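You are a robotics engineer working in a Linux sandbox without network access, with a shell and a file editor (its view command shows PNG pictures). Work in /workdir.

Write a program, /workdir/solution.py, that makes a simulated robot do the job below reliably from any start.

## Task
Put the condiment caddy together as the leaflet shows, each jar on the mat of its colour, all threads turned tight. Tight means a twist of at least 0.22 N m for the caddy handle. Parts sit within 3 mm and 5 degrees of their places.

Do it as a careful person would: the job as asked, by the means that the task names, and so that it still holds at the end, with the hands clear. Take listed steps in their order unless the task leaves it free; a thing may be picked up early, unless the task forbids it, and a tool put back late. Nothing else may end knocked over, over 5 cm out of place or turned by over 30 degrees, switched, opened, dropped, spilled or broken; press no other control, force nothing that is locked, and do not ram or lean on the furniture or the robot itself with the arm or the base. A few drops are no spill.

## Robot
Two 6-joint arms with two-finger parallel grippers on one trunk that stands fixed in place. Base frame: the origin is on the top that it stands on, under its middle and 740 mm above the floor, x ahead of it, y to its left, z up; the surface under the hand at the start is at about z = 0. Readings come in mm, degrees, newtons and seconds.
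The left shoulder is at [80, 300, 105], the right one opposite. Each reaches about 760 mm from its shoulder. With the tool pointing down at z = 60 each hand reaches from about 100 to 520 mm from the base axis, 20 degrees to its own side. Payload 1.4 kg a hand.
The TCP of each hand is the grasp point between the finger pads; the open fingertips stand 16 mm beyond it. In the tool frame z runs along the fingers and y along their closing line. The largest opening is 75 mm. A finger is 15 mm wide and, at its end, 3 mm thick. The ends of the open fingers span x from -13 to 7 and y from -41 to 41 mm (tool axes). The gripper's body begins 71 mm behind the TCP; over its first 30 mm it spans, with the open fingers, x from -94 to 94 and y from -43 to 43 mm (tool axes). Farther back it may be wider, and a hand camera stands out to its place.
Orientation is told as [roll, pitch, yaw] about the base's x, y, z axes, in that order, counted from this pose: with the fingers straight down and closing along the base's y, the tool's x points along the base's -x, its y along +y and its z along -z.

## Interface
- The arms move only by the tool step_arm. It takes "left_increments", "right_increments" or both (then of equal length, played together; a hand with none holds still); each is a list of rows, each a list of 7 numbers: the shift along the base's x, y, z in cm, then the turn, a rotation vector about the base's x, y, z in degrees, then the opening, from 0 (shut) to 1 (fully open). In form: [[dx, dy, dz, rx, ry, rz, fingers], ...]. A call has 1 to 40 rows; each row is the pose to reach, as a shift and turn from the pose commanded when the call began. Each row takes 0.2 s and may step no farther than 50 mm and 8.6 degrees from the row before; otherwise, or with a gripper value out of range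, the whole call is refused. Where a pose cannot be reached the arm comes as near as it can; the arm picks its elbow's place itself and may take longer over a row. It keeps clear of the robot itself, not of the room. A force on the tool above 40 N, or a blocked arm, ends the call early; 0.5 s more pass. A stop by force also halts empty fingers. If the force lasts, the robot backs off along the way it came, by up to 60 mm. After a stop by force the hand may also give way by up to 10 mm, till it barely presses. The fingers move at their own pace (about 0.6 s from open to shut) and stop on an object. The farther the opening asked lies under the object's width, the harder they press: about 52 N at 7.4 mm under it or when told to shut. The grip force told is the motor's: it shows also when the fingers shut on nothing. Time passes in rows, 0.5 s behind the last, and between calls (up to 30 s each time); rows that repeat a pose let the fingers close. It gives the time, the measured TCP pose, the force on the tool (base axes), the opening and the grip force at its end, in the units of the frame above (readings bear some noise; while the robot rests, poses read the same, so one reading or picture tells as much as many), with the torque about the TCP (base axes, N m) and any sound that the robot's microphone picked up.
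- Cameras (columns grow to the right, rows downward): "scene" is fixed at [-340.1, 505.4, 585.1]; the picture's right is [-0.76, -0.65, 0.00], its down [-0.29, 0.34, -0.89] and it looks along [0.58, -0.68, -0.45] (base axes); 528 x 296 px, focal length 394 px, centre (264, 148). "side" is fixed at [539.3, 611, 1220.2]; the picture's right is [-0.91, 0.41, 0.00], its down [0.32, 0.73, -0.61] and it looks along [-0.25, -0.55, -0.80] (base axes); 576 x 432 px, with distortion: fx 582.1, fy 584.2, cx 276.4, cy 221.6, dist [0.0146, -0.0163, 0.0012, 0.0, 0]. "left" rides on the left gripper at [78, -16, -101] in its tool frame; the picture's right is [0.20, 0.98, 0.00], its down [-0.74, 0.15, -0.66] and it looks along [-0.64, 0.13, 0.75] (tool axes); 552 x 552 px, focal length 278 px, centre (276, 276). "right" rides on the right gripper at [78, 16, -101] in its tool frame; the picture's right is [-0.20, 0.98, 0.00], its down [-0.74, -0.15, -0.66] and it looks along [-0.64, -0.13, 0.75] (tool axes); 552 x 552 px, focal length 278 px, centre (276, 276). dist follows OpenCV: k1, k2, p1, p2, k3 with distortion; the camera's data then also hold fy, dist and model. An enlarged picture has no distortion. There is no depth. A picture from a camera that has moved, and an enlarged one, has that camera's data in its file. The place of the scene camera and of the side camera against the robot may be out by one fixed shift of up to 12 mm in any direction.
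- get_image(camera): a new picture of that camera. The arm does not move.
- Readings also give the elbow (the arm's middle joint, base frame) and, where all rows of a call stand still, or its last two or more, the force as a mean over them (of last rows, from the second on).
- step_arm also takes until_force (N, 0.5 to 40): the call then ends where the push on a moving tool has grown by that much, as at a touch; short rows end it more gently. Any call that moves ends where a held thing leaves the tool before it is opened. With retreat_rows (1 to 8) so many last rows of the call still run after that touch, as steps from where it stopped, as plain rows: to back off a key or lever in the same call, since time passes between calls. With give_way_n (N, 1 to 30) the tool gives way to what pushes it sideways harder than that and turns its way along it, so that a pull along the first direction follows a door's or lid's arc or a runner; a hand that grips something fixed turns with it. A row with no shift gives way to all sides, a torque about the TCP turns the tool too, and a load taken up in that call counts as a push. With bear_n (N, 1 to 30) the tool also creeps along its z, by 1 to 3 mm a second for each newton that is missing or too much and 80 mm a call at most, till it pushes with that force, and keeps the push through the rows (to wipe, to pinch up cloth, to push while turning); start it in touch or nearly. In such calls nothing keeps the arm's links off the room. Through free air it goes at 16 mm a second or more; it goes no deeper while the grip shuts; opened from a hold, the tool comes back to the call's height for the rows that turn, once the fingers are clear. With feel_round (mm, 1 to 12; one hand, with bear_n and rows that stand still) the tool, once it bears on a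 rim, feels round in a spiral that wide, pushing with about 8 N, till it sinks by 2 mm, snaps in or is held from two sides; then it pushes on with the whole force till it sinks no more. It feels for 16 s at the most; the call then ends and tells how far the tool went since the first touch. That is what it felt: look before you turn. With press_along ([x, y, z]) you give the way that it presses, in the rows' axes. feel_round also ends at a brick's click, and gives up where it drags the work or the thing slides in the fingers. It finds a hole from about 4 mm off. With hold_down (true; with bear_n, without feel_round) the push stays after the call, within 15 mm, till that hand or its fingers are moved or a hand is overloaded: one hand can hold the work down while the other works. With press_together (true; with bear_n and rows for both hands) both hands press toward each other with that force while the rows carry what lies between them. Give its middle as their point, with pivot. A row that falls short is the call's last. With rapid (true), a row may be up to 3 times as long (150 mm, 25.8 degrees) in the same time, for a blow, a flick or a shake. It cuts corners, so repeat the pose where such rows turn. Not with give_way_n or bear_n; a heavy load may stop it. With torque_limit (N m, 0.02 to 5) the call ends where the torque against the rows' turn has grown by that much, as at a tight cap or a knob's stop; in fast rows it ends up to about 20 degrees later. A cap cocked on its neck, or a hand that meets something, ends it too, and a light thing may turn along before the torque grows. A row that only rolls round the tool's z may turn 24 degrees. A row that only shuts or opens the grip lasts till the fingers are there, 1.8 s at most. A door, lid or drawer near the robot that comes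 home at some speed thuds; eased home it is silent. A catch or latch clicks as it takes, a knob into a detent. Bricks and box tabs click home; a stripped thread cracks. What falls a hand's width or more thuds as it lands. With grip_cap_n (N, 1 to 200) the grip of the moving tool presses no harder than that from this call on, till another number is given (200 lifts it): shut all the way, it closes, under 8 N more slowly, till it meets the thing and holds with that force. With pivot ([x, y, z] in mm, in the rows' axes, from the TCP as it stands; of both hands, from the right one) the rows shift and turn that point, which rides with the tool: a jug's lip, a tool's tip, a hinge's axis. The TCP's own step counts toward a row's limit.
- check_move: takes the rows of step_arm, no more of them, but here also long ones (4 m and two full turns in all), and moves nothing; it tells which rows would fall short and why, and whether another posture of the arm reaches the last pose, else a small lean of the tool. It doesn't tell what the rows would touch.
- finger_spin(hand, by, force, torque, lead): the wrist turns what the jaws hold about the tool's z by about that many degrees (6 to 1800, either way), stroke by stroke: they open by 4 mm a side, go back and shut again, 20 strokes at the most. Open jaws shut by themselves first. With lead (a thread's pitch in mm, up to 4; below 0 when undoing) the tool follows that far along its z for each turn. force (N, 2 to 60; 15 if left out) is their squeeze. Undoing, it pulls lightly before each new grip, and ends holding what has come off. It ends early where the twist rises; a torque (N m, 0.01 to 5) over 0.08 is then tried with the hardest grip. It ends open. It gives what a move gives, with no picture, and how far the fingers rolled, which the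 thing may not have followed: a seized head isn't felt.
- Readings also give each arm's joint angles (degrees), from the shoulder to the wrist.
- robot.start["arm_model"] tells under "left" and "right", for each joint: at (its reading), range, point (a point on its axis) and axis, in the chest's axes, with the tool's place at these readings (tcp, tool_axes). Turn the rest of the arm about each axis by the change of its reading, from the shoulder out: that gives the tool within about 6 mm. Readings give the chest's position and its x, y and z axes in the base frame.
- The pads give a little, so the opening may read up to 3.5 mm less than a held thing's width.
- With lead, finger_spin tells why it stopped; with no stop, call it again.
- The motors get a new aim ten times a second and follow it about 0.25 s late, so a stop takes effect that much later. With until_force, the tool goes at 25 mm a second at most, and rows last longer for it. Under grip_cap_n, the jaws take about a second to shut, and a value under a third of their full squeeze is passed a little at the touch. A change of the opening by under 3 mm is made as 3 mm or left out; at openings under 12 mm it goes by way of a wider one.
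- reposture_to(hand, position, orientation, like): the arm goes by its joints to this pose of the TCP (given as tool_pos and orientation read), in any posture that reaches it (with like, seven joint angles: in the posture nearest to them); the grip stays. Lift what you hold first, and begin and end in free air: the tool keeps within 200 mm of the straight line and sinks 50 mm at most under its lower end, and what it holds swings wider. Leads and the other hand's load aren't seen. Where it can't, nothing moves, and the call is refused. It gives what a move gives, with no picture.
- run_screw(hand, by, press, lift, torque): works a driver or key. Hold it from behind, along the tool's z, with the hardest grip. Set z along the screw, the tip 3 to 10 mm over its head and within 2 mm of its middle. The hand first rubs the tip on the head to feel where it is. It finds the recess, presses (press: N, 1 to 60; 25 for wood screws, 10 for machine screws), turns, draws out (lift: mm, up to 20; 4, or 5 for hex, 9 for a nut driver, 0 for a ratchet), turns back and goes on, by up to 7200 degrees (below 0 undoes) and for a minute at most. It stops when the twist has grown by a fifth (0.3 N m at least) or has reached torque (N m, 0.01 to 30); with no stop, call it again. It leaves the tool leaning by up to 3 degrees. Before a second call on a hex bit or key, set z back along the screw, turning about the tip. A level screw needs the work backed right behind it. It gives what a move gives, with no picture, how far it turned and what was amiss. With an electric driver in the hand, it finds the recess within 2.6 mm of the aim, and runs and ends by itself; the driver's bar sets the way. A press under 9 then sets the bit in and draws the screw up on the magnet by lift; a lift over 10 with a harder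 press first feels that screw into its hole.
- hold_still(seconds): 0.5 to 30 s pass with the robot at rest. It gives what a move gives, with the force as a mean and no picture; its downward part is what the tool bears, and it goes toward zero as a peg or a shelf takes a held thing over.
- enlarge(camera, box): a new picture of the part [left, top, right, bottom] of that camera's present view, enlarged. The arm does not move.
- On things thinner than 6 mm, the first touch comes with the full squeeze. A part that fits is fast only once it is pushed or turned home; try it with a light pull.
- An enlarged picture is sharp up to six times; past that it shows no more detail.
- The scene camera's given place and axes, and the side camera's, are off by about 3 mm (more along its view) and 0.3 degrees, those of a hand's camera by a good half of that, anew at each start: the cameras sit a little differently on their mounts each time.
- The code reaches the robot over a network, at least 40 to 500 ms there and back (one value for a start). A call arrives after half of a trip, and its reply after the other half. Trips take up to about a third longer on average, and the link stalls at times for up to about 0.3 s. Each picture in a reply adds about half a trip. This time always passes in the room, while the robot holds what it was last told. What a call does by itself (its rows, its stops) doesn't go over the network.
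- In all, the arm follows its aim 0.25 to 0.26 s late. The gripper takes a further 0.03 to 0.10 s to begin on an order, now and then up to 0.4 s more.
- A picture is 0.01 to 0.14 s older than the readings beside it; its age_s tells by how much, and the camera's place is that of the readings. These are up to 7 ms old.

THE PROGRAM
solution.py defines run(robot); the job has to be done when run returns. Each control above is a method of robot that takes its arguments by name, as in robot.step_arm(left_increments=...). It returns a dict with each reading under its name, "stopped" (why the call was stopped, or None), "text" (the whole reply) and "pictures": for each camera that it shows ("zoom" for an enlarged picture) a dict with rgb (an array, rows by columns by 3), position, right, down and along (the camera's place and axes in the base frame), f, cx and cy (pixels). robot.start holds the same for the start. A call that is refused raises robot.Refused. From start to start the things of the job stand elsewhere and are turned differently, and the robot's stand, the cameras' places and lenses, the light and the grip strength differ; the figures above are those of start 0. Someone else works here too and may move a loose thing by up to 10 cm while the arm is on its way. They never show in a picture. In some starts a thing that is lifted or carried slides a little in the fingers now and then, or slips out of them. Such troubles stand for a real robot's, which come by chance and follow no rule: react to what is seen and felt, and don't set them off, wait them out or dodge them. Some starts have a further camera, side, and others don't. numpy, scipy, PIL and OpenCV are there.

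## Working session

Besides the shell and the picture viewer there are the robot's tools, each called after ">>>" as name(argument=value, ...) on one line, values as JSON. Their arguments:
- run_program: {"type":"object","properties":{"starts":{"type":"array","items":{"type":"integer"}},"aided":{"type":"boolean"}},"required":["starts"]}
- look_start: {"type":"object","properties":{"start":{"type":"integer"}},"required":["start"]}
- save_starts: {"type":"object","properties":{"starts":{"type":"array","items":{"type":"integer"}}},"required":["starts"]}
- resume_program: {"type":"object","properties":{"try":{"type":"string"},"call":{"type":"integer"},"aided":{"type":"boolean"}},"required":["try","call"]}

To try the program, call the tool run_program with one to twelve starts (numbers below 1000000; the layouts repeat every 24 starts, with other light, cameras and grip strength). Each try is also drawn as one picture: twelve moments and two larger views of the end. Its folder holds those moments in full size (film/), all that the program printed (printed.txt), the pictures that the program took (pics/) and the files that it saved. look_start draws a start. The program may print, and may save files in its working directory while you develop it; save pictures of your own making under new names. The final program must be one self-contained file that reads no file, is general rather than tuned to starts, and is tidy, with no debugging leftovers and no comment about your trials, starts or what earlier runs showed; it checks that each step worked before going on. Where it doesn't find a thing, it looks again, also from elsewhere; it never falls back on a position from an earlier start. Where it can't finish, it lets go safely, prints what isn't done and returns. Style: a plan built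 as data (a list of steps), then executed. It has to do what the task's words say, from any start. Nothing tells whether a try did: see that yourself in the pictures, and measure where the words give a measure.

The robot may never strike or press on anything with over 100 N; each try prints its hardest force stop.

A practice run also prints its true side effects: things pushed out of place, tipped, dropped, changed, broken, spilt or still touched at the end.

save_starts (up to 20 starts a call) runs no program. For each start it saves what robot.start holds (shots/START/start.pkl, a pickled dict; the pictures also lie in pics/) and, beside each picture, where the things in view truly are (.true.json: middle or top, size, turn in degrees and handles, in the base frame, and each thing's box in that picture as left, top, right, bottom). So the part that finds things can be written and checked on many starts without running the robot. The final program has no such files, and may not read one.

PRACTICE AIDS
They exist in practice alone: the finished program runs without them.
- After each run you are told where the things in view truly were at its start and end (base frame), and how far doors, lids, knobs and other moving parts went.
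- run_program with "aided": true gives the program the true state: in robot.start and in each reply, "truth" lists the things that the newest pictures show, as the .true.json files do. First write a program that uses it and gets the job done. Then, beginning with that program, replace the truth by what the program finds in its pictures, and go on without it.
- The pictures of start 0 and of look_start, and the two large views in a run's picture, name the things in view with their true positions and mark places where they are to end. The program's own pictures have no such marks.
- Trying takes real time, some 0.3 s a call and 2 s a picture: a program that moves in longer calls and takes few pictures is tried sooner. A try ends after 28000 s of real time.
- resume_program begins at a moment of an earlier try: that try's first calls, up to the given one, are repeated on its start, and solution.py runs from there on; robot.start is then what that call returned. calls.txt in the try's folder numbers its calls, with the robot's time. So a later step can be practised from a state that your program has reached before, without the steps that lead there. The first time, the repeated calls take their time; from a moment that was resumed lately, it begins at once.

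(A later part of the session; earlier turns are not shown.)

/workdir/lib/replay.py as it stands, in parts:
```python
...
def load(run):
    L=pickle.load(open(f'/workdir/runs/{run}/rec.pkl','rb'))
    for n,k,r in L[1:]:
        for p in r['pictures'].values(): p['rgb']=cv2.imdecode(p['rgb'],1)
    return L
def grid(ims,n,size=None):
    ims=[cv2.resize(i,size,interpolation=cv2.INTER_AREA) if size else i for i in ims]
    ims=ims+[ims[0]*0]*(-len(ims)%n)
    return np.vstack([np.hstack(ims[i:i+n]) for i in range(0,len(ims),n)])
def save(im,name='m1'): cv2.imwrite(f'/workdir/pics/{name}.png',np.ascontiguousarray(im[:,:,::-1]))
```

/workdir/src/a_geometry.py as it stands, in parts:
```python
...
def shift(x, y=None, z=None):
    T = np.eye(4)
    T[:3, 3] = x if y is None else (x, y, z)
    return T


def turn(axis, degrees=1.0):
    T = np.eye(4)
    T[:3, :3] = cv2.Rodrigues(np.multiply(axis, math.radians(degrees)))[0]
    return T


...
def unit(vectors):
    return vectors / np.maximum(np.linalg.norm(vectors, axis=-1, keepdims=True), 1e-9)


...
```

```bash
cd /workdir && cat src/a_geometry.py src/c_arm.py
```

```text
"""Assemble the condiment caddy as its leaflet shows.

The hand cameras survey the table, both arms are calibrated on the caddy's base, and then PLAN is
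carried out step by step.  Every part is located by fitting its edges in a picture: before it is
taken, while it is held and after it has been put down.  Units are mm, degrees and newtons.
"""
import itertools
import math
from dataclasses import dataclass, field

import cv2
import numpy as np
from scipy.optimize import least_squares

# ---------------------------------------------------------------- poses (4 x 4 matrices)

X, Y, Z = np.eye(3)
FINGERS_DOWN = np.diag([-1.0, 1.0, -1.0, 1.0])


class Trouble(Exception):
    """An action did not work out."""


def shift(x, y=None, z=None):
    T = np.eye(4)
    T[:3, 3] = x if y is None else (x, y, z)
    return T


def turn(axis, degrees=1.0):
    T = np.eye(4)
    T[:3, :3] = cv2.Rodrigues(np.multiply(axis, math.radians(degrees)))[0]
    return T


def nudge(six):
    """The pose that a shift and a rotation vector describe."""
    T = turn(six[3:])
    T[:3, 3] = six[:3]
    return T


def as_six(T):
    R = T[:3, :3]
    axis = np.array([R[2, 1] - R[1, 2], R[0, 2] - R[2, 0], R[1, 0] - R[0, 1]]) / 2
    sine = np.linalg.norm(axis)
    return np.r_[T[:3, 3], axis * math.degrees(math.atan2(sine, (R.trace() - 1) / 2)) / max(sine, 1e-12)]


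def inverse(T):
    return np.linalg.inv(T)


def carried(T, points):
    return np.asarray(points, float) @ T[:3, :3].T + T[:3, 3]


def step_between(A, B):
    """Shift and rotation vector, in the base's axes, that lead from pose A to pose B."""
    return np.r_[B[:3, 3] - A[:3, 3], as_six(B @ inverse(A))[3:]]


def stepped(T, six):
    return shift(T[:3, 3] + six[:3]) @ turn(six[3:]) @ shift(-T[:3, 3]) @ T


def line(A, B, count):
    """Poses on the straight way from A (left out) to B."""
    six = step_between(A, B)
    return [stepped(A, six * k / count) for k in range(1, count + 1)]


def raised(T, height):
    return shift(0, 0, height) @ T


def standing(x, y, z=0.0, yaw=0.0):
    return shift(x, y, z) @ turn(Z, yaw)


def tool_pose(point, yaw, tilt):
    """Tool at a point, its camera looking toward yaw, its fingers tilted forward from straight down."""
    return shift(point) @ turn(Z, yaw) @ turn(Y, -tilt) @ FINGERS_DOWN


def heading(vector):
    return math.degrees(math.atan2(vector[1], vector[0]))


def lean(T):
    return math.degrees(math.acos(np.clip(T[2, 2], -1, 1)))


def wrapped(angle, period=360):
    return (angle + period / 2) % period - period / 2


def apart(A, B):
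    """Level distance between two poses."""
    return math.hypot(*(A[:2, 3] - B[:2, 3]))


def unit(vectors):
    return vectors / np.maximum(np.linalg.norm(vectors, axis=-1, keepdims=True), 1e-9)


# ---------------------------------------------------------------- the arms' build

SIDES = {"left": 1, "right": -1}
SHOULDER_OUT, UPPER_ARM, FOREARM, ELBOW_ZERO, WRIST = 20.0, 264.0, 252.2, 13.76, 73.94
WRIST_TO_TCP = np.array([44.0, 0.0, 166.4])
JOINT_LOW = np.array([-140.0, -60.0, 25.0, -88.0, -88.0, -118.0])
JOINT_HIGH = np.array([140.0, 110.0, 170.0, 88.0, 88.0, 118.0])
FULL_OPENING = 75.0


def arm_root(side):
    return np.array([60.0, 300.0 * side, 105.2])


def forward(side, q):
    """Tool pose for the joints: swing, shoulder, elbow, wrist pitch, wrist yaw, roll."""
    upper, fore, wrist = np.radians([q[1], q[1] + q[2] - ELBOW_ZERO, q[1] + q[2] + q[3]])
    out = SHOULDER_OUT + UPPER_ARM * math.sin(upper) + FOREARM * math.sin(fore) + WRIST * math.sin(wrist)
    up = UPPER_ARM * math.cos(upper) + FOREARM * math.cos(fore) + WRIST * math.cos(wrist)
    return (shift(arm_root(side)) @ turn(Z, q[0]) @ shift(out, 0, up) @ turn(Y, math.degrees(wrist))
            @ turn(X, q[4]) @ turn(Z, q[5]) @ shift(WRIST_TO_TCP))


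def backward(side, T):
    """Joints for a tool pose, or None where the arm is too short."""
    centre = T[:3, 3] - T[:3, :3] @ WRIST_TO_TCP - arm_root(side)
    swing = heading(centre)
    R = turn(Z, -swing)[:3, :3] @ T[:3, :3]
    pitch = math.atan2(R[0, 2], R[2, 2])
    out = math.hypot(centre[0], centre[1]) - SHOULDER_OUT - WRIST * math.sin(pitch)
    up = centre[2] - WRIST * math.cos(pitch)
    cosine = (out ** 2 + up ** 2 - UPPER_ARM ** 2 - FOREARM ** 2) / (2 * UPPER_ARM * FOREARM)
    if abs(cosine) > 1:
        return None
    bend = math.acos(cosine)
    shoulder = math.atan2(out, up) - math.atan2(FOREARM * math.sin(bend), UPPER_ARM + FOREARM * cosine)
    q = np.degrees([0, shoulder, bend, pitch - shoulder - bend, -math.asin(R[1, 2]), math.atan2(R[1, 0], R[1, 1])])
    return wrapped(q + [swing, 0, ELBOW_ZERO, -ELBOW_ZERO, 0, 0])


def gravity_torques(q):
    """About how hard the arm's own weight turns the shoulder, the elbow and the wrist (N m)."""
    upper, fore, wrist = np.sin(np.radians([q[1], q[1] + q[2] - ELBOW_ZERO, q[1] + q[2] + q[3]]))
    return np.cumsum([1.3 * wrist, 4.8 * fore, 8.1 * upper])[::-1]


# An arm's errors: joint zeros (6), sag per N m (3), shift of its foot (3), seat of its camera (6).
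ERROR_MEAN = np.r_[np.zeros(6), 0.04, 0.08, 0.25, np.zeros(9)]
ERROR_SPREAD = np.r_[0.6, 0.6, 0.8, 3, 3, 3, 0.015, 0.08, 0.15, 12, 12, 12, 1.2, 1.2, 1.2, 0.15, 0.15, 0.15]


def joint_errors(errors, q):
    return errors[:6] + np.r_[0, errors[6:9] * gravity_torques(q), 0, 0]


def true_tool(side, errors, q):
    return shift(errors[9:12]) @ forward(side, q + joint_errors(errors, q))


# ---------------------------------------------------------------- one arm with its camera

def camera_pose(picture):
    u, _, v = np.linalg.svd(np.array([picture["right"], picture["down"], picture["along"]], float).T)
    T = shift(picture["position"])
    T[:3, :3] = u @ v
    return T


class Arm:
    """Poses that go in and out are true ones; joints are as the motors read them."""

    def __init__(self, robot, name):
        self.robot, self.name, self.side = robot, name, SIDES[name]
        self.errors = ERROR_MEAN.copy()
        self.load = None
        self.hold = np.eye(4)
        self.read(robot.start)
        self.opening = self.width

    def read(self, reply):
        roll, pitch, yaw = reply[self.name + "_orientation"]
        self.reading = (shift(reply[self.name + "_tool_pos"]) @ turn(Z, yaw) @ turn(Y, pitch) @ turn(X, roll)
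                        @ FINGERS_DOWN)
        q = backward(self.side, self.reading)
        self.q = self.q if q is None else q
        self.width = reply[self.name + "_grip_width"]
        self.force = np.array(reply[self.name + "_contact_force"])
        self.torque = np.array(reply[self.name + "_wrist_torque"])

    def tool_at(self, q):
        return true_tool(self.side, self.errors, q)

    @property
    def tool(self):
        return self.tool_at(self.q)

    def solve(self, T, margin=1.0):
        """Joints that bring the tool to a pose, or None if they are not within their ranges."""
        q = backward(self.side, shift(-self.errors[9:12]) @ T)
        if q is None:
            return None
        q = q - joint_errors(self.errors, q)
        return q if np.all(q > JOINT_LOW + margin) and np.all(q < JOINT_HIGH - margin) else None

    def solve_leaning(self, T, most=30):
        """Like solve, but the fingers may lean away from the arm's foot, which lets the hand go higher."""
        away = heading(T[:3, 3] - T[:3, :3] @ WRIST_TO_TCP - arm_root(self.side))
        axis = turn(Z, away)[:3, 1]
        for extra in range(0, most + 1, 2):
            q = self.solve(stepped(T, np.r_[0, 0, 0, -extra * axis]), 2.0)
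            if q is not None:
                return q
        return None

    def play(self, joints, openings=None, **options):
        """Run through postures, one a row.  Returns why the arm stopped early, or None."""
        openings = [self.opening] * len(joints) if openings is None else openings
        origin = self.reading
        for first in range(0, len(joints), 40):
            poses = [forward(self.side, q) for q in joints[first:first + 40]]
            rows = [[*(step_between(origin, T) * [0.1, 0.1, 0.1, 1, 1, 1]).tolist(), float(opening) / FULL_OPENING]
                    for T, opening in zip(poses, openings[first:])]
            try:
                reply = self.robot.step_arm(**{self.name + "_increments": rows}, **options)
            except self.robot.Refused as refusal:
                raise Trouble(f"the {self.name} arm refused a move: {refusal}")
            self.read(reply)
            self.opening = rows[-1][6] * FULL_OPENING
            if reply["stopped"] or "out of reach" in reply["text"]:
                return reply["stopped"] or "out of reach"
            origin = poses[-1]
        return None

    def sweep(self, postures, pace=40.0, **options):
        """Go through postures, easing in and out, at up to pace mm a row."""
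        way = np.array([self.q, *postures])
        fine = np.concatenate([way[:1]] + [np.linspace(a, b, 9)[1:] for a, b in zip(way, way[1:])])
        poses = [forward(self.side, q) for q in fine]
        steps = np.array([step_between(A, B) for A, B in zip(poses, poses[1:])])
        rows = np.maximum(np.linalg.norm(steps[:, :3], axis=1) / pace, np.linalg.norm(steps[:, 3:], axis=1) / 7.5)
        rows = np.r_[0, np.cumsum(rows + 1e-6)]
        k = np.arange(1, math.ceil(rows[-1]) + 3)
        marks = np.cumsum(np.minimum(np.minimum(k, k[::-1]), 3))
        marks = marks * rows[-1] / marks[-1]
        return self.play(np.array([np.interp(marks, rows, joint) for joint in fine.T]).T, **options)

    def straight(self, goal):
        """Postures on the straight way of the tool to a pose."""
        postures = [self.solve(T, 0.3) for T in line(self.tool, goal, 4)]
        if any(q is None for q in postures):
            raise Trouble(f"the {self.name} arm cannot reach a pose on its way")
        return postures

    def slide(self, goal, pace=12.0, **options):
        return self.sweep(self.straight(goal), pace, **options)

    def settle(self, goal, within=0.7):
        """Correct what the joints' friction leaves over."""
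        for _ in range(4):
            if np.linalg.norm(step_between(self.tool, goal)[:2]) < within:
                return
            self.play(self.straight(goal)[-1:] * 2)

    def grip(self, opening, **options):
        self.play([self.q] * 2, [opening] * 2, **options)

    def look(self):
        return View(self, self.robot.get_image(camera=self.name)["pictures"][self.name])
```

```bash
cd /workdir && cat dev/rec.py dev/survey.py lib/replay.py lib/vis0.py tr.py
```

```text
# ---- dev only
import pickle, time, copy
np.set_printoptions(precision=1, suppress=True, linewidth=170)
class Rec:
    def __init__(s, robot):
        s.r=robot; s.start=robot.start; s.Refused=robot.Refused; s.log=[('start',{},robot.start)]; s.n=0
    def __getattr__(s,name):
        def f(**k):
            s.n+=1
            r=getattr(s.r,name)(**k)
            c=dict(r); c['pictures']={n:{**p,'rgb':cv2.imencode('.png',p['rgb'])[1]} for n,p in r.get('pictures',{}).items()}
            s.log.append((name,k,c)); return r
        return f
    def dump(s): pickle.dump(s.log,open('rec.pkl','wb'))
class View:
    def __init__(s,a,p): pass
def run(robot):
    robot=Rec(robot)
    arms=[Arm(robot,n) for n in SIDES]
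    for a in arms:
        a.opening=0
        print(a.sweep([a.solve_leaning(raised(a.tool,h)) for h in (40,80,120)]),end=' ')
    for a,b in (arms,arms[::-1]):
        s=a.side
        print(b.sweep([np.array([b.side*60,0,75,84,0,0.])]),end=' ')
        for sw,w in [(-80,1),(-45,1),(-10,1),(25,1),(60,1),(75,-1),(40,-1),(5,-1),(-30,-1),(-60,-1)]:
            print(a.sweep([np.array([s*sw+w*s*15,5,75,84,25*w*s,-100.*w*s])]),end=' ')
            a.look()
    robot.dump()
import pickle,glob,cv2,numpy as np
def load(run):
    L=pickle.load(open(f'/workdir/runs/{run}/rec.pkl','rb'))
    for n,k,r in L[1:]:
        for p in r['pictures'].values(): p['rgb']=cv2.imdecode(p['rgb'],1)
    return L
def grid(ims,n,size=None):
    ims=[cv2.resize(i,size,interpolation=cv2.INTER_AREA) if size else i for i in ims]
    ims=ims+[ims[0]*0]*(-len(ims)%n)
    return np.vstack([np.hstack(ims[i:i+n]) for i in range(0,len(ims),n)])
def save(im,name='m1'): cv2.imwrite(f'/workdir/pics/{name}.png',np.ascontiguousarray(im[:,:,::-1]))
import cv2, numpy as np
from scipy.ndimage import map_coordinates
from scipy.optimize import least_squares
from kin import *
def cam_of(p): return np.array(p['position'],float), np.array([p['right'],p['down'],p['along']],float).T
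def orth(R):
    u,_,v=np.linalg.svd(R); return u@v
def proj(P,c,R,pic):
    v=(np.asarray(P,float)-c)@R
    return np.stack([v[...,0]/v[...,2]*pic['f']+pic['cx'],v[...,1]/v[...,2]*pic.get('fy',pic['f'])+pic['cy']],-1)
def back(uv,z,c,R,pic):
    uv=np.asarray(uv,float)
    d=np.stack([(uv[...,0]-pic['cx'])/pic['f'],(uv[...,1]-pic['cy'])/pic['f'],np.ones(uv.shape[:-1])],-1)@R.T
    return c+d*((z-c[2])/d[...,2])[...,None]
def ortho(pic,c,R,z,x0,x1,y0,y1,s):
    xs,ys=np.meshgrid(np.arange(x0,x1,1/s),np.arange(y1,y0,-1/s))
    uv=proj(np.stack([xs,ys,0*xs+z],-1),c,R,pic).astype(np.float32)-0.5
    return cv2.remap(pic['rgb'],uv[...,0],uv[...,1],cv2.INTER_CUBIC)
def circle(cx,cy,z,r,n):
    a=np.arange(n)*2*np.pi/n
    return np.stack([cx+r*np.cos(a),cy+r*np.sin(a),z+0*a],1),np.stack([np.cos(a),np.sin(a),0*a],1)
def sample(img,uv):
    uv=uv.astype(np.float32)-0.5
    return cv2.remap(img,uv[...,0],uv[...,1],cv2.INTER_LINEAR,borderMode=cv2.BORDER_REPLICATE)
def edges(img,uv,nrm,w,col):
    s=np.arange(-w-1,w+1.01,0.5)
    prof=sample(img,uv[:,None]+nrm[:,None]*s[None,:,None])
    g=((prof[:,4:]-prof[:,:-4])*col[:,None]).sum(-1); s=s[2:-2]
    k=np.clip(np.argmax(g*np.exp(-0.3*(s/w)**2),1),1,len(s)-2); i=np.arange(len(k))
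    a,b,c=g[i,k-1],g[i,k],g[i,k+1]
    off=s[k]+0.25*np.clip((a-c)/np.minimum(a-2*b+c,-1e-6),-2,2)
    h,wd=img.shape[:2]
    good=(b>15)&(b>=a)&(b>=c)&(uv[:,0]>3)&(uv[:,1]>3)&(uv[:,0]<wd-3)&(uv[:,1]<h-3)
    return uv+nrm*off[:,None],good
GREY=np.array([100,102,108.])
def base_model(g):
    zs,s,m,rm,ro,ri,hw=g
    P=[];N=[];C=[];K=[]
    def add(pn,a,b,k):
        d=np.array(b,float)-a; P.append(pn[0]);N.append(pn[1]);C.append(np.tile(d/np.linalg.norm(d),(len(pn[0]),1)));K.append(np.full(len(pn[0]),k))
    for (x,y),c in zip([(-1,1),(1,1),(-1,-1),(1,-1)],[(90,180,75),(150,95,60),(200,60,50),(240,240,240)]):
        add(circle(x*m,y*m,0.3,rm,48),c,GREY,0)
    for x in(-1,0,1):
        for y in(-1,0,1):
            if x or y:
                add(circle(x*s,y*s,zs,ro,20),(225,195,120),GREY,1)
                add(circle(x*s,y*s,zs,ri,16),(30,30,30),(225,195,120),2)
    t=np.linspace(-85,85,20)
    for k in range(4):
        R=rot(Z,90*k); add((np.stack([0*t+hw,t,0*t],1)@R.T,np.tile(R[:,0],(20,1))),GREY,(190,160,100),3)
    return map(np.concatenate,(P,N,C,K))
def fit(pic,c,R,P,N,C,ws=(10,6,3,2,2)):
    img=cv2.GaussianBlur(pic['rgb'].astype(np.float32),(0,0),0.6)
    for w in ws:
        uv=proj(P,c,R,pic); t=proj(P+0.1*np.cross(Z,N),c,R,pic)-uv
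        n=np.stack([t[:,1],-t[:,0]],1); n/=np.linalg.norm(n,axis=1)[:,None]
        n*=np.sign(((proj(P+0.1*N,c,R,pic)-uv)*n).sum(1))[:,None]
        e,good=edges(img,uv,n,w,C)
        f=lambda x:((proj(P[good],c+x[:3],rot(x[3:],1)@R,pic)-e[good])*n[good]).sum(1)
        x=least_squares(f,np.zeros(6),loss='cauchy',f_scale=w/6).x; res=f(x)
        c=c+x[:3];R=rot(x[3:],1)@R
    return c,R,e,n,good,res
def coarse(pic,c,R,B,Rb):
    o=ortho(pic,c,R,B[2],B[0]-130,B[0]+130,B[1]-130,B[1]+130,1).astype(np.float32)
    f=np.dstack([o[...,0]-o[...,1],o[...,2]-o[...,1]])
    t=np.full((200,200,3),GREY,np.float32)
    for (x,y),cc in zip([(-1,1),(1,1),(-1,-1),(1,-1)],[(90,180,75),(150,95,60),(200,60,50),(240,240,240)]):
        p=Rb@[x*44,y*44,0]; cv2.circle(t,(int(100+p[0]),int(100-p[1])),29,cc,-1)
    t=np.dstack([t[...,0]-t[...,1],t[...,2]-t[...,1]])
    m=cv2.matchTemplate(f,t,cv2.TM_CCOEFF); j,i=np.unravel_index(m.argmax(),m.shape)
    return c-[i-30,30-j,0]
import json,pickle,sys
for i in range(12):
    d=json.load(open(f'shots/{i}/pics/000_side.true.json'))
    s=pickle.load(open(f'shots/{i}/start.pkl','rb'))
    print(i,'L',s['left_tool_pos'],'R',s['right_tool_pos'])
    by={}
    for c in ('side','scene','left','right'):
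      for t in json.load(open(f'shots/{i}/pics/000_{c}.true.json'))['things']:
        v=(int(t['centre'][0]),int(t['centre'][1]),int(t['yaw']))
        if v not in by.setdefault(t['name'],[]): by[t['name']].append(v)
    print('   ',' | '.join(k.replace('condiment ','').replace('brass ','')+' '+' '.join(f'{a},{b}'+(f'@{c}' if k in('caddy base','ring plate','caddy handle','condiment spoon') else '') for a,b,c in v) for k,v in by.items()))
```

```bash
cd /workdir && python3 tr.py; cat shots/0/pics/000_side.true.json | head -c 2500; ls pics
```

```text
0 L [392.6, 296.7, 117.6] R [190.4, -627.2, 121.1]
    caddy base 318,-266@1 | ring plate 491,63@-71 | pillar 187,-257 241,-418 313,-404 381,-667 | spoon 404,-420@-90 404,-462@-90 404,-504@-90 404,-546@-90 | chilli flake jar 110,-533 | jar lid 369,-741 207,249 269,87 | sugar jar 168,82 | fish sauce jar 257,-71
1 L [397.2, 297.0, 126.5] R [176.8, -534.5, 125.1]
    caddy base 370,-55@76 | ring plate 393,389@3 | pillar 242,-227 165,-255 321,-474 463,-244 | spoon 404,-220@-90 404,-262@-90 404,-304@-90 404,-346@-90 | chilli flake jar 485,-423 | jar lid 115,-140 128,126 420,143 | sugar jar 286,178 | fish sauce jar 122,21
2 L [396.1, 296.6, 119.7] R [397.2, -296.5, 124.6]
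    caddy base 315,155@-90 | ring plate 509,486@37 | pillar 344,289 453,-179 451,34 226,-331 | spoon 404,-20@-90 404,-62@-90 404,-104@-90 404,-146@-90 | chilli flake jar 185,-89 | jar lid 347,-273 305,423 140,575 | sugar jar 262,3 | fish sauce jar 210,396
3 L [397.4, 296.6, 107.2] R [292.1, -434.3, 125.7]
    caddy base 221,4@79 | ring plate 483,298@-124 | pillar 366,-30 462,-11 448,-398 306,-451 | spoon 404,-220@-90 404,-262@-90 404,-304@-90 404,-346@-90 | chilli flake jar 431,-85 | jar lid 393,-494 393,80 235,405 | sugar jar 294,313 | fish sauce jar 179,227
4 L [395.7, 296.7, 122.4] R [239.7, -494.1, 126.5]
    caddy base 339,-117@-84 | ring plate 461,188@18 | pillar 488,-460 364,-583 464,-514 186,-217 | spoon 407,-324@-93 405,-366@-93 402,-408@-93 400,-450@-93 | chilli flake jar 232,-304 | jar lid 294,-577 167,179 292,265 | sugar jar 230,78 | fish sauce jar 238,402
5 L [398.3, 296.9, 116.9] R [86.6, -643.3, 120.9]
    caddy base 301,-276@-87 | ring plate 449,111@82 | pillar 469,-688 337,-476 306,-550 178,-620 | spoon 406,-437@-71 420,-477@-71 434,-516@-71 448,-556@-71 | chilli flake jar 203,-761 | jar lid 369,-740 134,218 228,7 | sugar jar 355,-100 | fish sauce jar 114,38
6 L [398.4, 296.4, 116.3] R [397.2, -296.6, 121.9]
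    caddy base 330,273@-82 | ring plate 528,576@145 | pillar 265,33 338,-239 170,-182 440,-162 | spoon 440,67@-90 440,25@-90 440,-17@-90 440,-59@-90 | chilli flake jar 74,96 | jar lid 237,-296 281,440 139,455 | sugar jar 344,537 | fish sauce jar 224,670
7 L [397.7, 296.4, 108.9] R [85.3, -643.2, 120.4]
    caddy base 294,-223@-85 | ring plate 503,41@83 | pillar 419,-674 193,-411 451,-495 264,-663 | spoon 404,-420@-90 404,-462@-90 404,-504@-90 404,-546@-90 | chilli flake jar 184,-624 | jar lid 489,-594 346,178 112,-95 | sugar jar 455,-199 | fish sauce jar 338,8
8 L [393.7, 297.2, 120.9] R [186.4, -531.0, 126.9]
    caddy base 315,-115@-2 | ring plate 315,133@73 | pillar 488,-251 302,-418 224,-465 492,-495 | spoon 396,-265@-87 399,-307@-87 401,-349@-87 403,-391@-87 | chilli flake jar 234,-269 | jar lid 186,-631 307,402 224,327 | sugar jar 106,3 | fish sauce jar 48,117
9 L [397.1, 297.0, 117.1] R [396.5, -296.8, 122.3]
    caddy base 234,221@1 | ring plate 522,470@177 | pillar 313,-45 246,62 206,-201 467,-26 | spoon 404,-20@-90 404,-62@-90 404,-104@-90 404,-146@-90 | chilli flake jar 315,45 | jar lid 107,-163 270,531 84,565 | sugar jar 464,164 | fish sauce jar 321,419
10 L [397.2, 296.5, 117.0] R [189.5, -625.6, 123.8]
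    caddy base 342,-190@-86 | ring plate 443,170@-163 | pillar 253,-659 447,-461 322,-532 342,-641 | spoon 404,-420@-90 404,-462@-90 404,-504@-90 404,-546@-90 | chilli flake jar 238,-561 | jar lid 499,-673 144,210 160,-40 | sugar jar 150,45 | fish sauce jar 76,-115
11 L [396.3, 297.0, 117.5] R [189.2, -625.8, 124.5]
    caddy base 249,-273@84 | ring plate 414,120@-92 | pillar 164,-414 407,-353 285,-644 449,-644 | spoon 379,-453@-84 384,-494@-84 388,-536@-84 392,-578@-84 | chilli flake jar 467,-508 | jar lid 460,-414 146,84 236,-60 | sugar jar 436,-143 | fish sauce jar 177,194
{"time_s": 0.0, "things": [{"name": "caddy base", "centre": [318.0, -266.0, 42.0], "size": [200.0, 200.0, 83.0], "yaw": 1.0, "tilt": 0, "foot_top_z": [0.0, 83.0], "box": [168, 191, 269, 279]}, {"name": "ring plate", "centre": [491.0, 63.0, 12.0], "size": [188.0, 188.0, 23.0], "yaw": -71.0, "tilt": 0, "foot_top_z": [0.0, 23.0], "box": [136, 317, 253, 433]}, {"name": "brass pillar", "centre": [187.0, -257.0, 22.0], "size": [18.0, 18.0, 44.0], "yaw": -134.0, "tilt": 0, "foot_top_z": [0.0, 44.0], "box": [262, 210, 269, 222]}, {"name": "condiment spoon", "centre": [404.0, -420.0, 69.0], "size": [22.0, 10.0, 121.0], "yaw": -90.0, "tilt": 0, "foot_top_z": [8.0, 129.0], "box": [159, 171, 169, 199]}, {"name": "chilli flake jar", "centre": [110.0, -533.0, 35.0], "size": [52.0, 52.0, 70.0], "yaw": 102.0, "tilt": 0, "foot_top_z": [0.0, 70.0], "box": [243, 121, 261, 149]}, {"name": "jar lid", "centre": [369.0, -741.0, 15.0], "size": [53.0, 53.0, 30.0], "yaw": 48.0, "tilt": 0, "foot_top_z": [0.0, 30.0], "box": [138, 115, 155, 129]}, {"name": "brass pillar", "centre": [241.0, -418.0, 22.0], "size": [18.0, 18.0, 44.0], "yaw": 95.0, "tilt": 0, "foot_top_z": [0.0, 44.0], "box": [221, 174, 228, 186]}, {"name": "condiment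 spoon", "centre": [404.0, -462.0, 69.0], "size": [22.0, 10.0, 121.0], "yaw": -90.0, "tilt": 0, "foot_top_z": [8.0, 129.0], "box": [154, 160, 162, 188]}, {"name": "sugar jar", "centre": [168.0, 82.0, 35.0], "size": [52.0, 52.0, 70.0], "yaw": -160.0, "tilt": 0, "foot_top_z": [0.0, 70.0], "box": [321, 301, 346, 336]}, {"name": "jar lid", "centre": [207.0, 249.0, 15.0], "size": [53.0, 53.0, 30.0], "yaw": 147.0, "tilt": 0, "foot_top_z": [0.0, 30.0], "box": [339, 383, 364, 409]}, {"name": "brass pillar", "centre": [313.0, -404.0, 22.0], "size": [18.0, 18.0, 44.0], "yaw": -60.0, "tilt": 0, "foot_top_z": [0.0, 44.0], "box": [197, 186, 205, 198]}, {"name": "condiment spoon", "centre": [404.0, -504.0, 69.0], "size": [22.0, 10.0, 121.0], "yaw": -90.0, "tilt": 0, "foot_top_z": [8.0, 129.0], "box": [150, 148, 158, 177]}, {"name": "fish sauce jar", "centre": [257.0, -71.0, 35.0], "size": [52.0, 52.0, 70.0], "yaw": -120.0, "tilt": 0, "foot_top_z": [0.0, 70.0], "box": [259, 262, 281, 295]}, {"name": "jar lid", "centre": [269.0, 87.0, 15.0], "size": [53.0, 53.0, 30.0], "yaw": -106.0, "tilt": 0, "foot_top_z": [0.0, 30.0], "box": [281, 331, 305, 353]}, {"name": "brass pillar", "centre": [381.0, -667.0, 22.0], "size": [18.0, 18.0, 44.0], "yaw": 85.0, "tilt": 0, "foot_top_z": [0m1.png
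m2.png
m3.png
```

View /workdir/start0/pics/000_side.png

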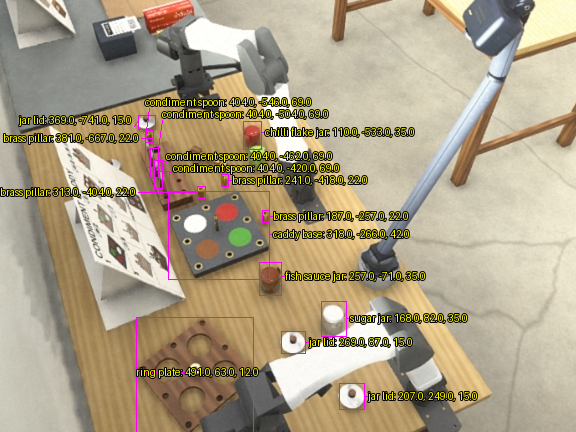

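```bash
cd /workdir && cat > /tmp/v.py <<'E'
import sys; sys.path.insert(0,'lib')
from replay import *
L=load('011_start8')
ims=[p['rgb'] for n,k,r in L[1:] for p in r['pictures'].values()]
save(grid(ims,5,(400,400)))
E
python3 /tmp/v.py
```

```text
(no output)
```

View /workdir/pics/m1.png

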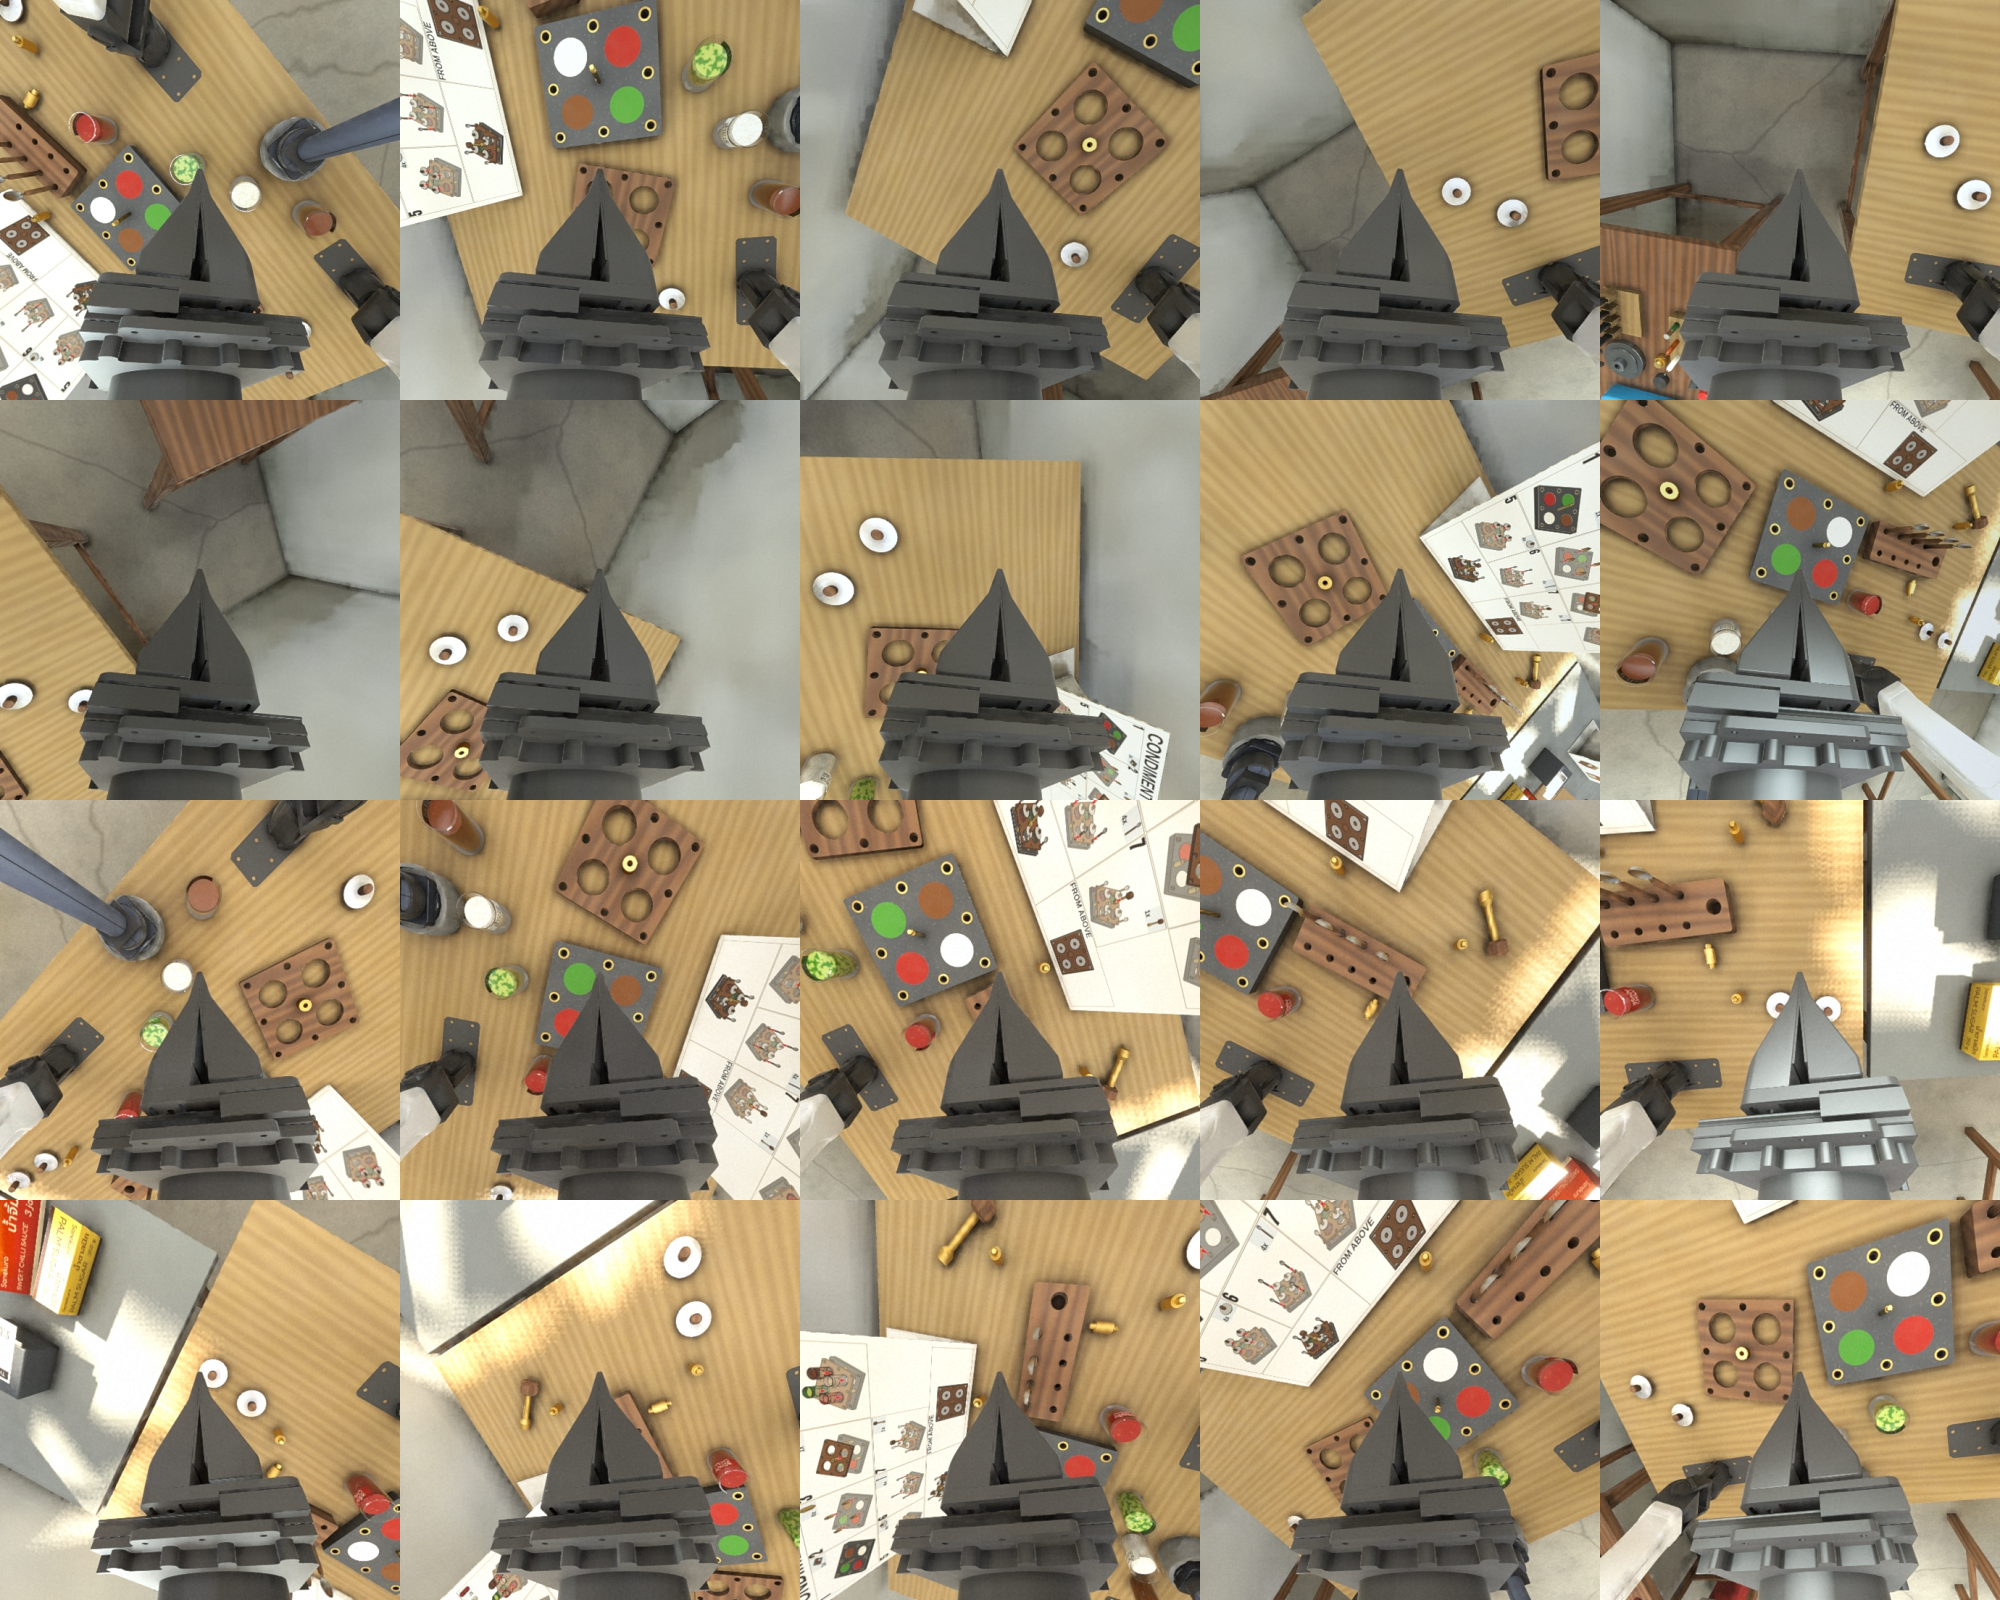

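```bash
cd /workdir && cat > src/b_things.py <<'E'


# ---------------------------------------------------------------- what the things look like

TABLE, STONE, WOOD, BRASS = (200, 166, 108), (100, 102, 106), (146, 100, 72), (190, 146, 58)
GOLD, DARK, WHITE, STEEL = (225, 200, 125), (36, 30, 26), (236, 234, 232), (165, 158, 148)
MATS = {"green": ((-44, 44), (95, 175, 72)), "brown": ((44, 44), (150, 98, 62)),
        "red": ((-44, -44), (205, 62, 52)), "white": ((44, -44), WHITE)}
CONTENTS = {"green": (150, 180, 80), "brown": (165, 104, 70), "red": (195, 68, 52), "white": (228, 222, 208)}
SIDE_SOCKETS = [(82, 0), (0, 82), (0, -82), (-82, 0)]
CORNER_SOCKETS = [(82, 82), (82, -82), (-82, 82), (-82, -82)]
RACK_HOLES = [(-90 + 42 * k, 24) for k in range(4)]
BASE_TOP, ROD_TOP, PLATE_SEAT, PLATE_TOP, RACK_TOP = 20.0, 83.0, 46.0, 9.0, 26.0


class Solid:
    """A convex piece of a thing.  Without a colour it is an obstacle that pictures do not show."""

    def __init__(self, corners, colour=None, bores=()):
        self.corners, self.colour, self.bores = np.array(corners, float), colour, bores
        self.planes = np.unique(ConvexHull(self.corners).equations.round(5), axis=0)
        self.middle = (self.corners.min(0) + self.corners.max(0)) / 2
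        self.radius = np.linalg.norm(self.corners - self.middle, axis=1).max()

    def distance(self, points):
        return (points @ self.planes[:, :3].T + self.planes[:, 3]).max(-1)

    def hit(self, eye, rays):
        """How far each ray from the eye goes before it meets the piece."""
        depth = np.full(len(rays), np.inf)
        offset = self.middle - eye
        near = np.flatnonzero(offset @ offset - (rays @ offset) ** 2 < self.radius ** 2)
        rays = rays[near]
        speed = rays @ self.planes[:, :3].T + 1e-12
        reach = -(self.planes[:, :3] @ eye + self.planes[:, 3]) / speed
        enter = np.where(speed < 0, reach, 0).max(1)
        leave = np.where(speed > 0, reach, 1e5).min(1)
        met = enter < leave
        for x, y, radius in self.bores:
            ends = eye[:2] + rays[:, :2] * np.array([enter, leave])[..., None]
            met &= np.linalg.norm(ends - (x, y), axis=-1).max(0) > radius
        depth[near[met]] = enter[met]
        return depth


def circle(radius, z, at=(0, 0), count=32):
    angles = np.arange(count) * 2 * math.pi / count
    return np.c_[at[0] + radius * np.cos(angles), at[1] + radius * np.sin(angles), np.full(count, z)]


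def lathe(colour, *profile, at=(0, 0)):
    """A round piece, given by (radius, height) pairs."""
    return Solid(np.concatenate([circle(radius, z, at) for radius, z in profile]), colour)


def spot(colour, radius, z, at):
    return lathe(colour, (radius, z - 0.1), (radius, z), at=at)


def block(colour, xs, ys, zs, bores=()):
    return Solid(list(itertools.product(xs, ys, zs)), colour, bores)


def capsule(start, end, radius):
    ball = radius * 1.1 * unit(np.array([p for p in itertools.product((-1, 0, 1), repeat=3) if any(p)]))
    return Solid(np.r_[ball + start, ball + end])


@dataclass(eq=False)
class Kind:
    """A sort of thing.  It is looked for at the height `level`, in each of the poses `rests`."""
    name: str
    solids: list
    level: float = 0.0
    rests: list = field(default_factory=lambda: [np.eye(4)])
    round: bool = True


def turned(rest, span, step):
    return [turn(Z, yaw) @ rest for yaw in range(0, span, step)]


BASE = Kind("base", [
    block(STONE, (-100, 100), (-100, 100), (0, BASE_TOP)),
    *[spot(colour, 29.1, BASE_TOP + 0.3, at) for at, colour in MATS.values()],
    *[spot(GOLD, 9.6, BASE_TOP + 0.2, at) for at in SIDE_SOCKETS + CORNER_SOCKETS],
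    *[spot(DARK, 6.45, BASE_TOP + 0.3, at) for at in SIDE_SOCKETS + CORNER_SOCKETS],
    lathe(BRASS, (4, BASE_TOP), (4, ROD_TOP))], BASE_TOP, turned(np.eye(4), 360, 10), False)
PLATE = Kind("ring plate", [
    block(WOOD, (-94, 94), (-94, 94), (0, PLATE_TOP), [(*at, 27.2) for at, _ in MATS.values()]),
    *[spot(DARK, 6.3, PLATE_TOP + 0.1, at) for at in SIDE_SOCKETS + CORNER_SOCKETS],
    lathe(GOLD, (12, PLATE_TOP), (12, 23)), spot(DARK, 5, 23.1, (0, 0))], PLATE_TOP, turned(np.eye(4), 90, 6), False)
RACK = Kind("rack", [
    block(WOOD, (-112, 112), (-42, 42), (0, RACK_TOP)), spot(DARK, 13, RACK_TOP + 0.1, (88, 0)),
    *[spot(DARK, 7, RACK_TOP + 0.1, (x, -y)) for x, y in RACK_HOLES]], RACK_TOP, turned(np.eye(4), 360, 6), False)
PILLAR = Kind("pillar", [
    lathe(BRASS, (3.5, 0), (5, 2.5), (5, 9)), lathe(BRASS, (9, 9), (9, 35)),
    lathe(BRASS, (5, 35), (5, 41.5), (3.5, 44))], 20.0)
LID = Kind("lid", [
    lathe(WHITE, (18, 0), (21.5, 3), (21.5, 6.5)), lathe(WHITE, (26.5, 6.5), (26.5, 8.7), (8, 14)),
    lathe(WOOD, (6, 14), (8, 17), (8, 28), (6, 30))], 12.0)
JARS = {name: Kind(name + " jar", [lathe(colour, (23.5, 3), (23.5, 54)), lathe(None, (26, 0), (26, 70))], 50.0)
        for name, colour in CONTENTS.items()}
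HANDLE = Kind("handle", [
    lathe(BRASS, (11.5, 0), (11.5, 18), (6, 26)), lathe(BRASS, (6, 26), (6, 94)),
    lathe(WOOD, (14, 94), (17, 97), (17, 117), (14, 120))], 14.0,
    turned(shift(-60, 0, 11.5) @ turn(Y, 86.8), 360, 10))
SPOON = Kind("spoon", [
    lathe(WOOD, (3.5, 0), (5, 2), (5, 85)),
    Solid([(x * width, y, z) for width, z in ((3, 85), (8, 94), (11, 104), (9, 115), (3, 121))
           for x in (-1, 1) for y in (-3, 3)], STEEL)], round=False)


@dataclass(eq=False)
class Thing:
    kind: Kind
    pose: np.ndarray

    def pieces(self):
        return [(self.pose, solid) for solid in self.kind.solids]


@functools.lru_cache(None)
def hand_solids(width):
    """Fingers, palm, wrist and camera, in the tool's frame."""
    section = [(16, -5, 7, 3), (-9, -25, 7, 10), (-35, -45, 8, 17), (-56, -95, 9, 24)]
    fingers = [Solid([(x, sign * (width / 2 + y), z) for z, back, front, thick in pair
                      for x in (back, front) for y in (0, thick)])
               for sign in (-1, 1) for pair in zip(section, section[1:])]
    return fingers + [block(None, (-95, 8), (-48, 48), (-86, -56)), lathe(None, (30, -170), (30, -86), at=(-44, 0)),
                      block(None, (66, 100), (-30, 30), (-130, -100))]
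E
sed -i 's/^import itertools$/import functools\nimport itertools/; s/^from scipy.optimize import least_squares/from scipy.optimize import least_squares\nfrom scipy.spatial import ConvexHull/' src/a_geometry.py
cat > /tmp/v.py <<'E'
import sys,pickle; sys.path.insert(0,'lib')
from replay import *
L=pickle.load(open('runs/007_start0/log.pkl','rb'))
print(type(L[15]), L[15].keys() if isinstance(L[15],dict) else [type(x) for x in L[15]])
e=L[15]
print({k:(v if k!='rgb' and k!='pictures' and k!='text' else '..') for k,v in e.items()} if isinstance(e,dict) else '')
E
python3 /tmp/v.py; cat lib/mv.py | tail -15
```

```text
<class 'dict'> dict_keys(['tag', 'hand', 'r', 'pic', 'cp', 'cR'])
{'tag': 'g', 'hand': 'right', 'r': {'stopped': None, 'text': "t: 26.9\nleft_tool_pos: [392.6, 296.5, 117.7]\nleft_orientation: [-0.2, 1.6, 0.0]\nleft_contact_force: [1.0, 0.1, 0.8]\nleft_mean force: [-0.01, 0.05, -0.02]\nleft_wrist_torque: [0.02, 0.0, 0.03]\nleft_grip_width: 75.0\nleft_grasp_force: 0.1\nleft_joint angles: [0.5, 25.0, 0.0, 76.0, 80.6, 89.8, 0.4]\nleft_elbow: [191.9, 299.1, 343.9]\nright_tool_pos: [259.3, -265.7, 187.7]\nright_orientation: [-0.2, -15.2, 0.2]\nright_contact_force: [-1.4, 0.8, -1.9]\nright_mean force: [-1.47, 0.18, -1.79]\nright_wrist_torque: [-0.01, 0.02, 0.01]\nright_grip_width: 75.0\nright_grasp_force: 0.0\nright_joint angles: [9.9, -17.4, 0.0, 104.0, 78.4, 92.7, 9.4]\nright_elbow: [2.1, -310.2, 357.0]\nright joints allow a turn about the tool's z of: [120.0, -140.0]\nchest position: [0.0, 0.0, 105.2]\nchest axes: [[1.0, 0.0, 0.0], [0.0, 1.0, 0.0], [0.0, 0.0, 1.0]]", 't': 26.9, 'left_tool_pos': [392.6, 296.5, 117.7], 'left_orientation': [-0.2, 1.6, 0.0], 'left_contact_force': [1.0, 0.1, 0.8], 'left_mean force': [-0.01, 0.05, -0.02], 'left_wrist_torque': [0.02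, 0.0, 0.03], 'left_grip_width': 75.0, 'left_grasp_force': 0.1, 'left_joint angles': [0.5, 25.0, 0.0, 76.0, 80.6, 89.8, 0.4], 'left_elbow': [191.9, 299.1, 343.9], 'right_tool_pos': [259.3, -265.7, 187.7], 'right_orientation': [-0.2, -15.2, 0.2], 'right_contact_force': [-1.4, 0.8, -1.9], 'right_mean force': [-1.47, 0.18, -1.79], 'right_wrist_torque': [-0.01, 0.02, 0.01], 'right_grip_width': 75.0, 'right_grasp_force': 0.0, 'right_joint angles': [9.9, -17.4, 0.0, 104.0, 78.4, 92.7, 9.4], 'right_elbow': [2.1, -310.2, 357.0], "right joints allow a turn about the tool's z of": [120.0, -140.0], 'chest position': [0.0, 0.0, 105.2], 'chest axes': [[1.0, 0.0, 0.0], [0.0, 1.0, 0.0], [0.0, 0.0, 1.0]]}, 'pic': {'position': array([ 157.3, -249.4,  265.1]), 'right': array([0.1923, 0.98  , 0.0523]), 'down': array([ 0.5414, -0.1504,  0.8272]), 'along': array([ 0.8185, -0.1307, -0.5595]), 'f': 277.9, 'cx': 276.0, 'cy': 276.0, 'age_s': 0.031, 'rgb': array([[[179, 157, 104],
        [182, 159, 107],
        [185, 161, 110],
        ...,
        [105,  70,  42],
        [104,  68,  40],
        [101,  66,  38]],

       [[181, 158, 106],
        [182, 159, 106],
        [185, 161, 108],
        ...,
        [104,  69,  40],
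        [102,  67,  39],
        [102,  66,  39]],

       [[184, 160, 108],
        [184, 159, 107],
        [186, 161, 110],
        ...,
        [102,  68,  39],
        [100,  66,  38],
        [ 99,  64,  36]],

       ...,

       [[234, 238, 227],
        [234, 238, 226],
        [233, 236, 226],
        ...,
        [209, 214, 205],
        [209, 214, 205],
        [209, 214, 205]],

       [[235, 239, 228],
        [234, 237, 227],
        [234, 237, 226],
        ...,
        [208, 213, 204],
        [208, 213, 204],
        [208, 212, 203]],

       [[235, 238, 227],
        [233, 237, 226],
        [232, 237, 226],
        ...,
        [208, 211, 203],
        [207, 210, 201],
        [208, 212, 202]]], shape=(552, 552, 3), dtype=uint8)}, 'cp': array([ 260., -266.,  190.]), 'cR': array([[-0.96592583,  0.        ,  0.25881905],
       [ 0.        ,  1.        ,  0.        ],
       [-0.25881905,  0.        , -0.96592583]])}
        R=s.cR if R is None else R; g=s.g if g is None else g
        d=np.array(p)-s.cp; rv=rotvec(R@s.cR.T)
        n=int(max(np.linalg.norm(d)/step,np.linalg.norm(rv)/7))+1
        rows=[[float(x) for x in (*(d*min(k/n,1)/10),*(rv*min(k/n,1)),g)] for k in range(1,n+1+hold)]
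        r=s.robot.step_arm(**{s.hand+'_increments':rows},**kw)
        s.take(r); s.g=g
        if r['stopped']: print('STOP',r['stopped']); s.cp,s.cR=s.p,s.R
        else: s.cp,s.cR=np.array(p,float),R
        return r
LOG=[]
def snap(a,tag='',box=None):
    p=a.robot.get_image(camera=a.hand)['pictures'][a.hand] if box is None else a.robot.enlarge(camera=a.hand,box=box)['pictures']['zoom']
    LOG.append(dict(tag=tag,hand=a.hand,r={k:v for k,v in a.r.items() if k!='pictures'},pic=p,cp=a.cp,cR=a.cR))
    return p
def dump(): pickle.dump(LOG,open('log.pkl','wb'))
```

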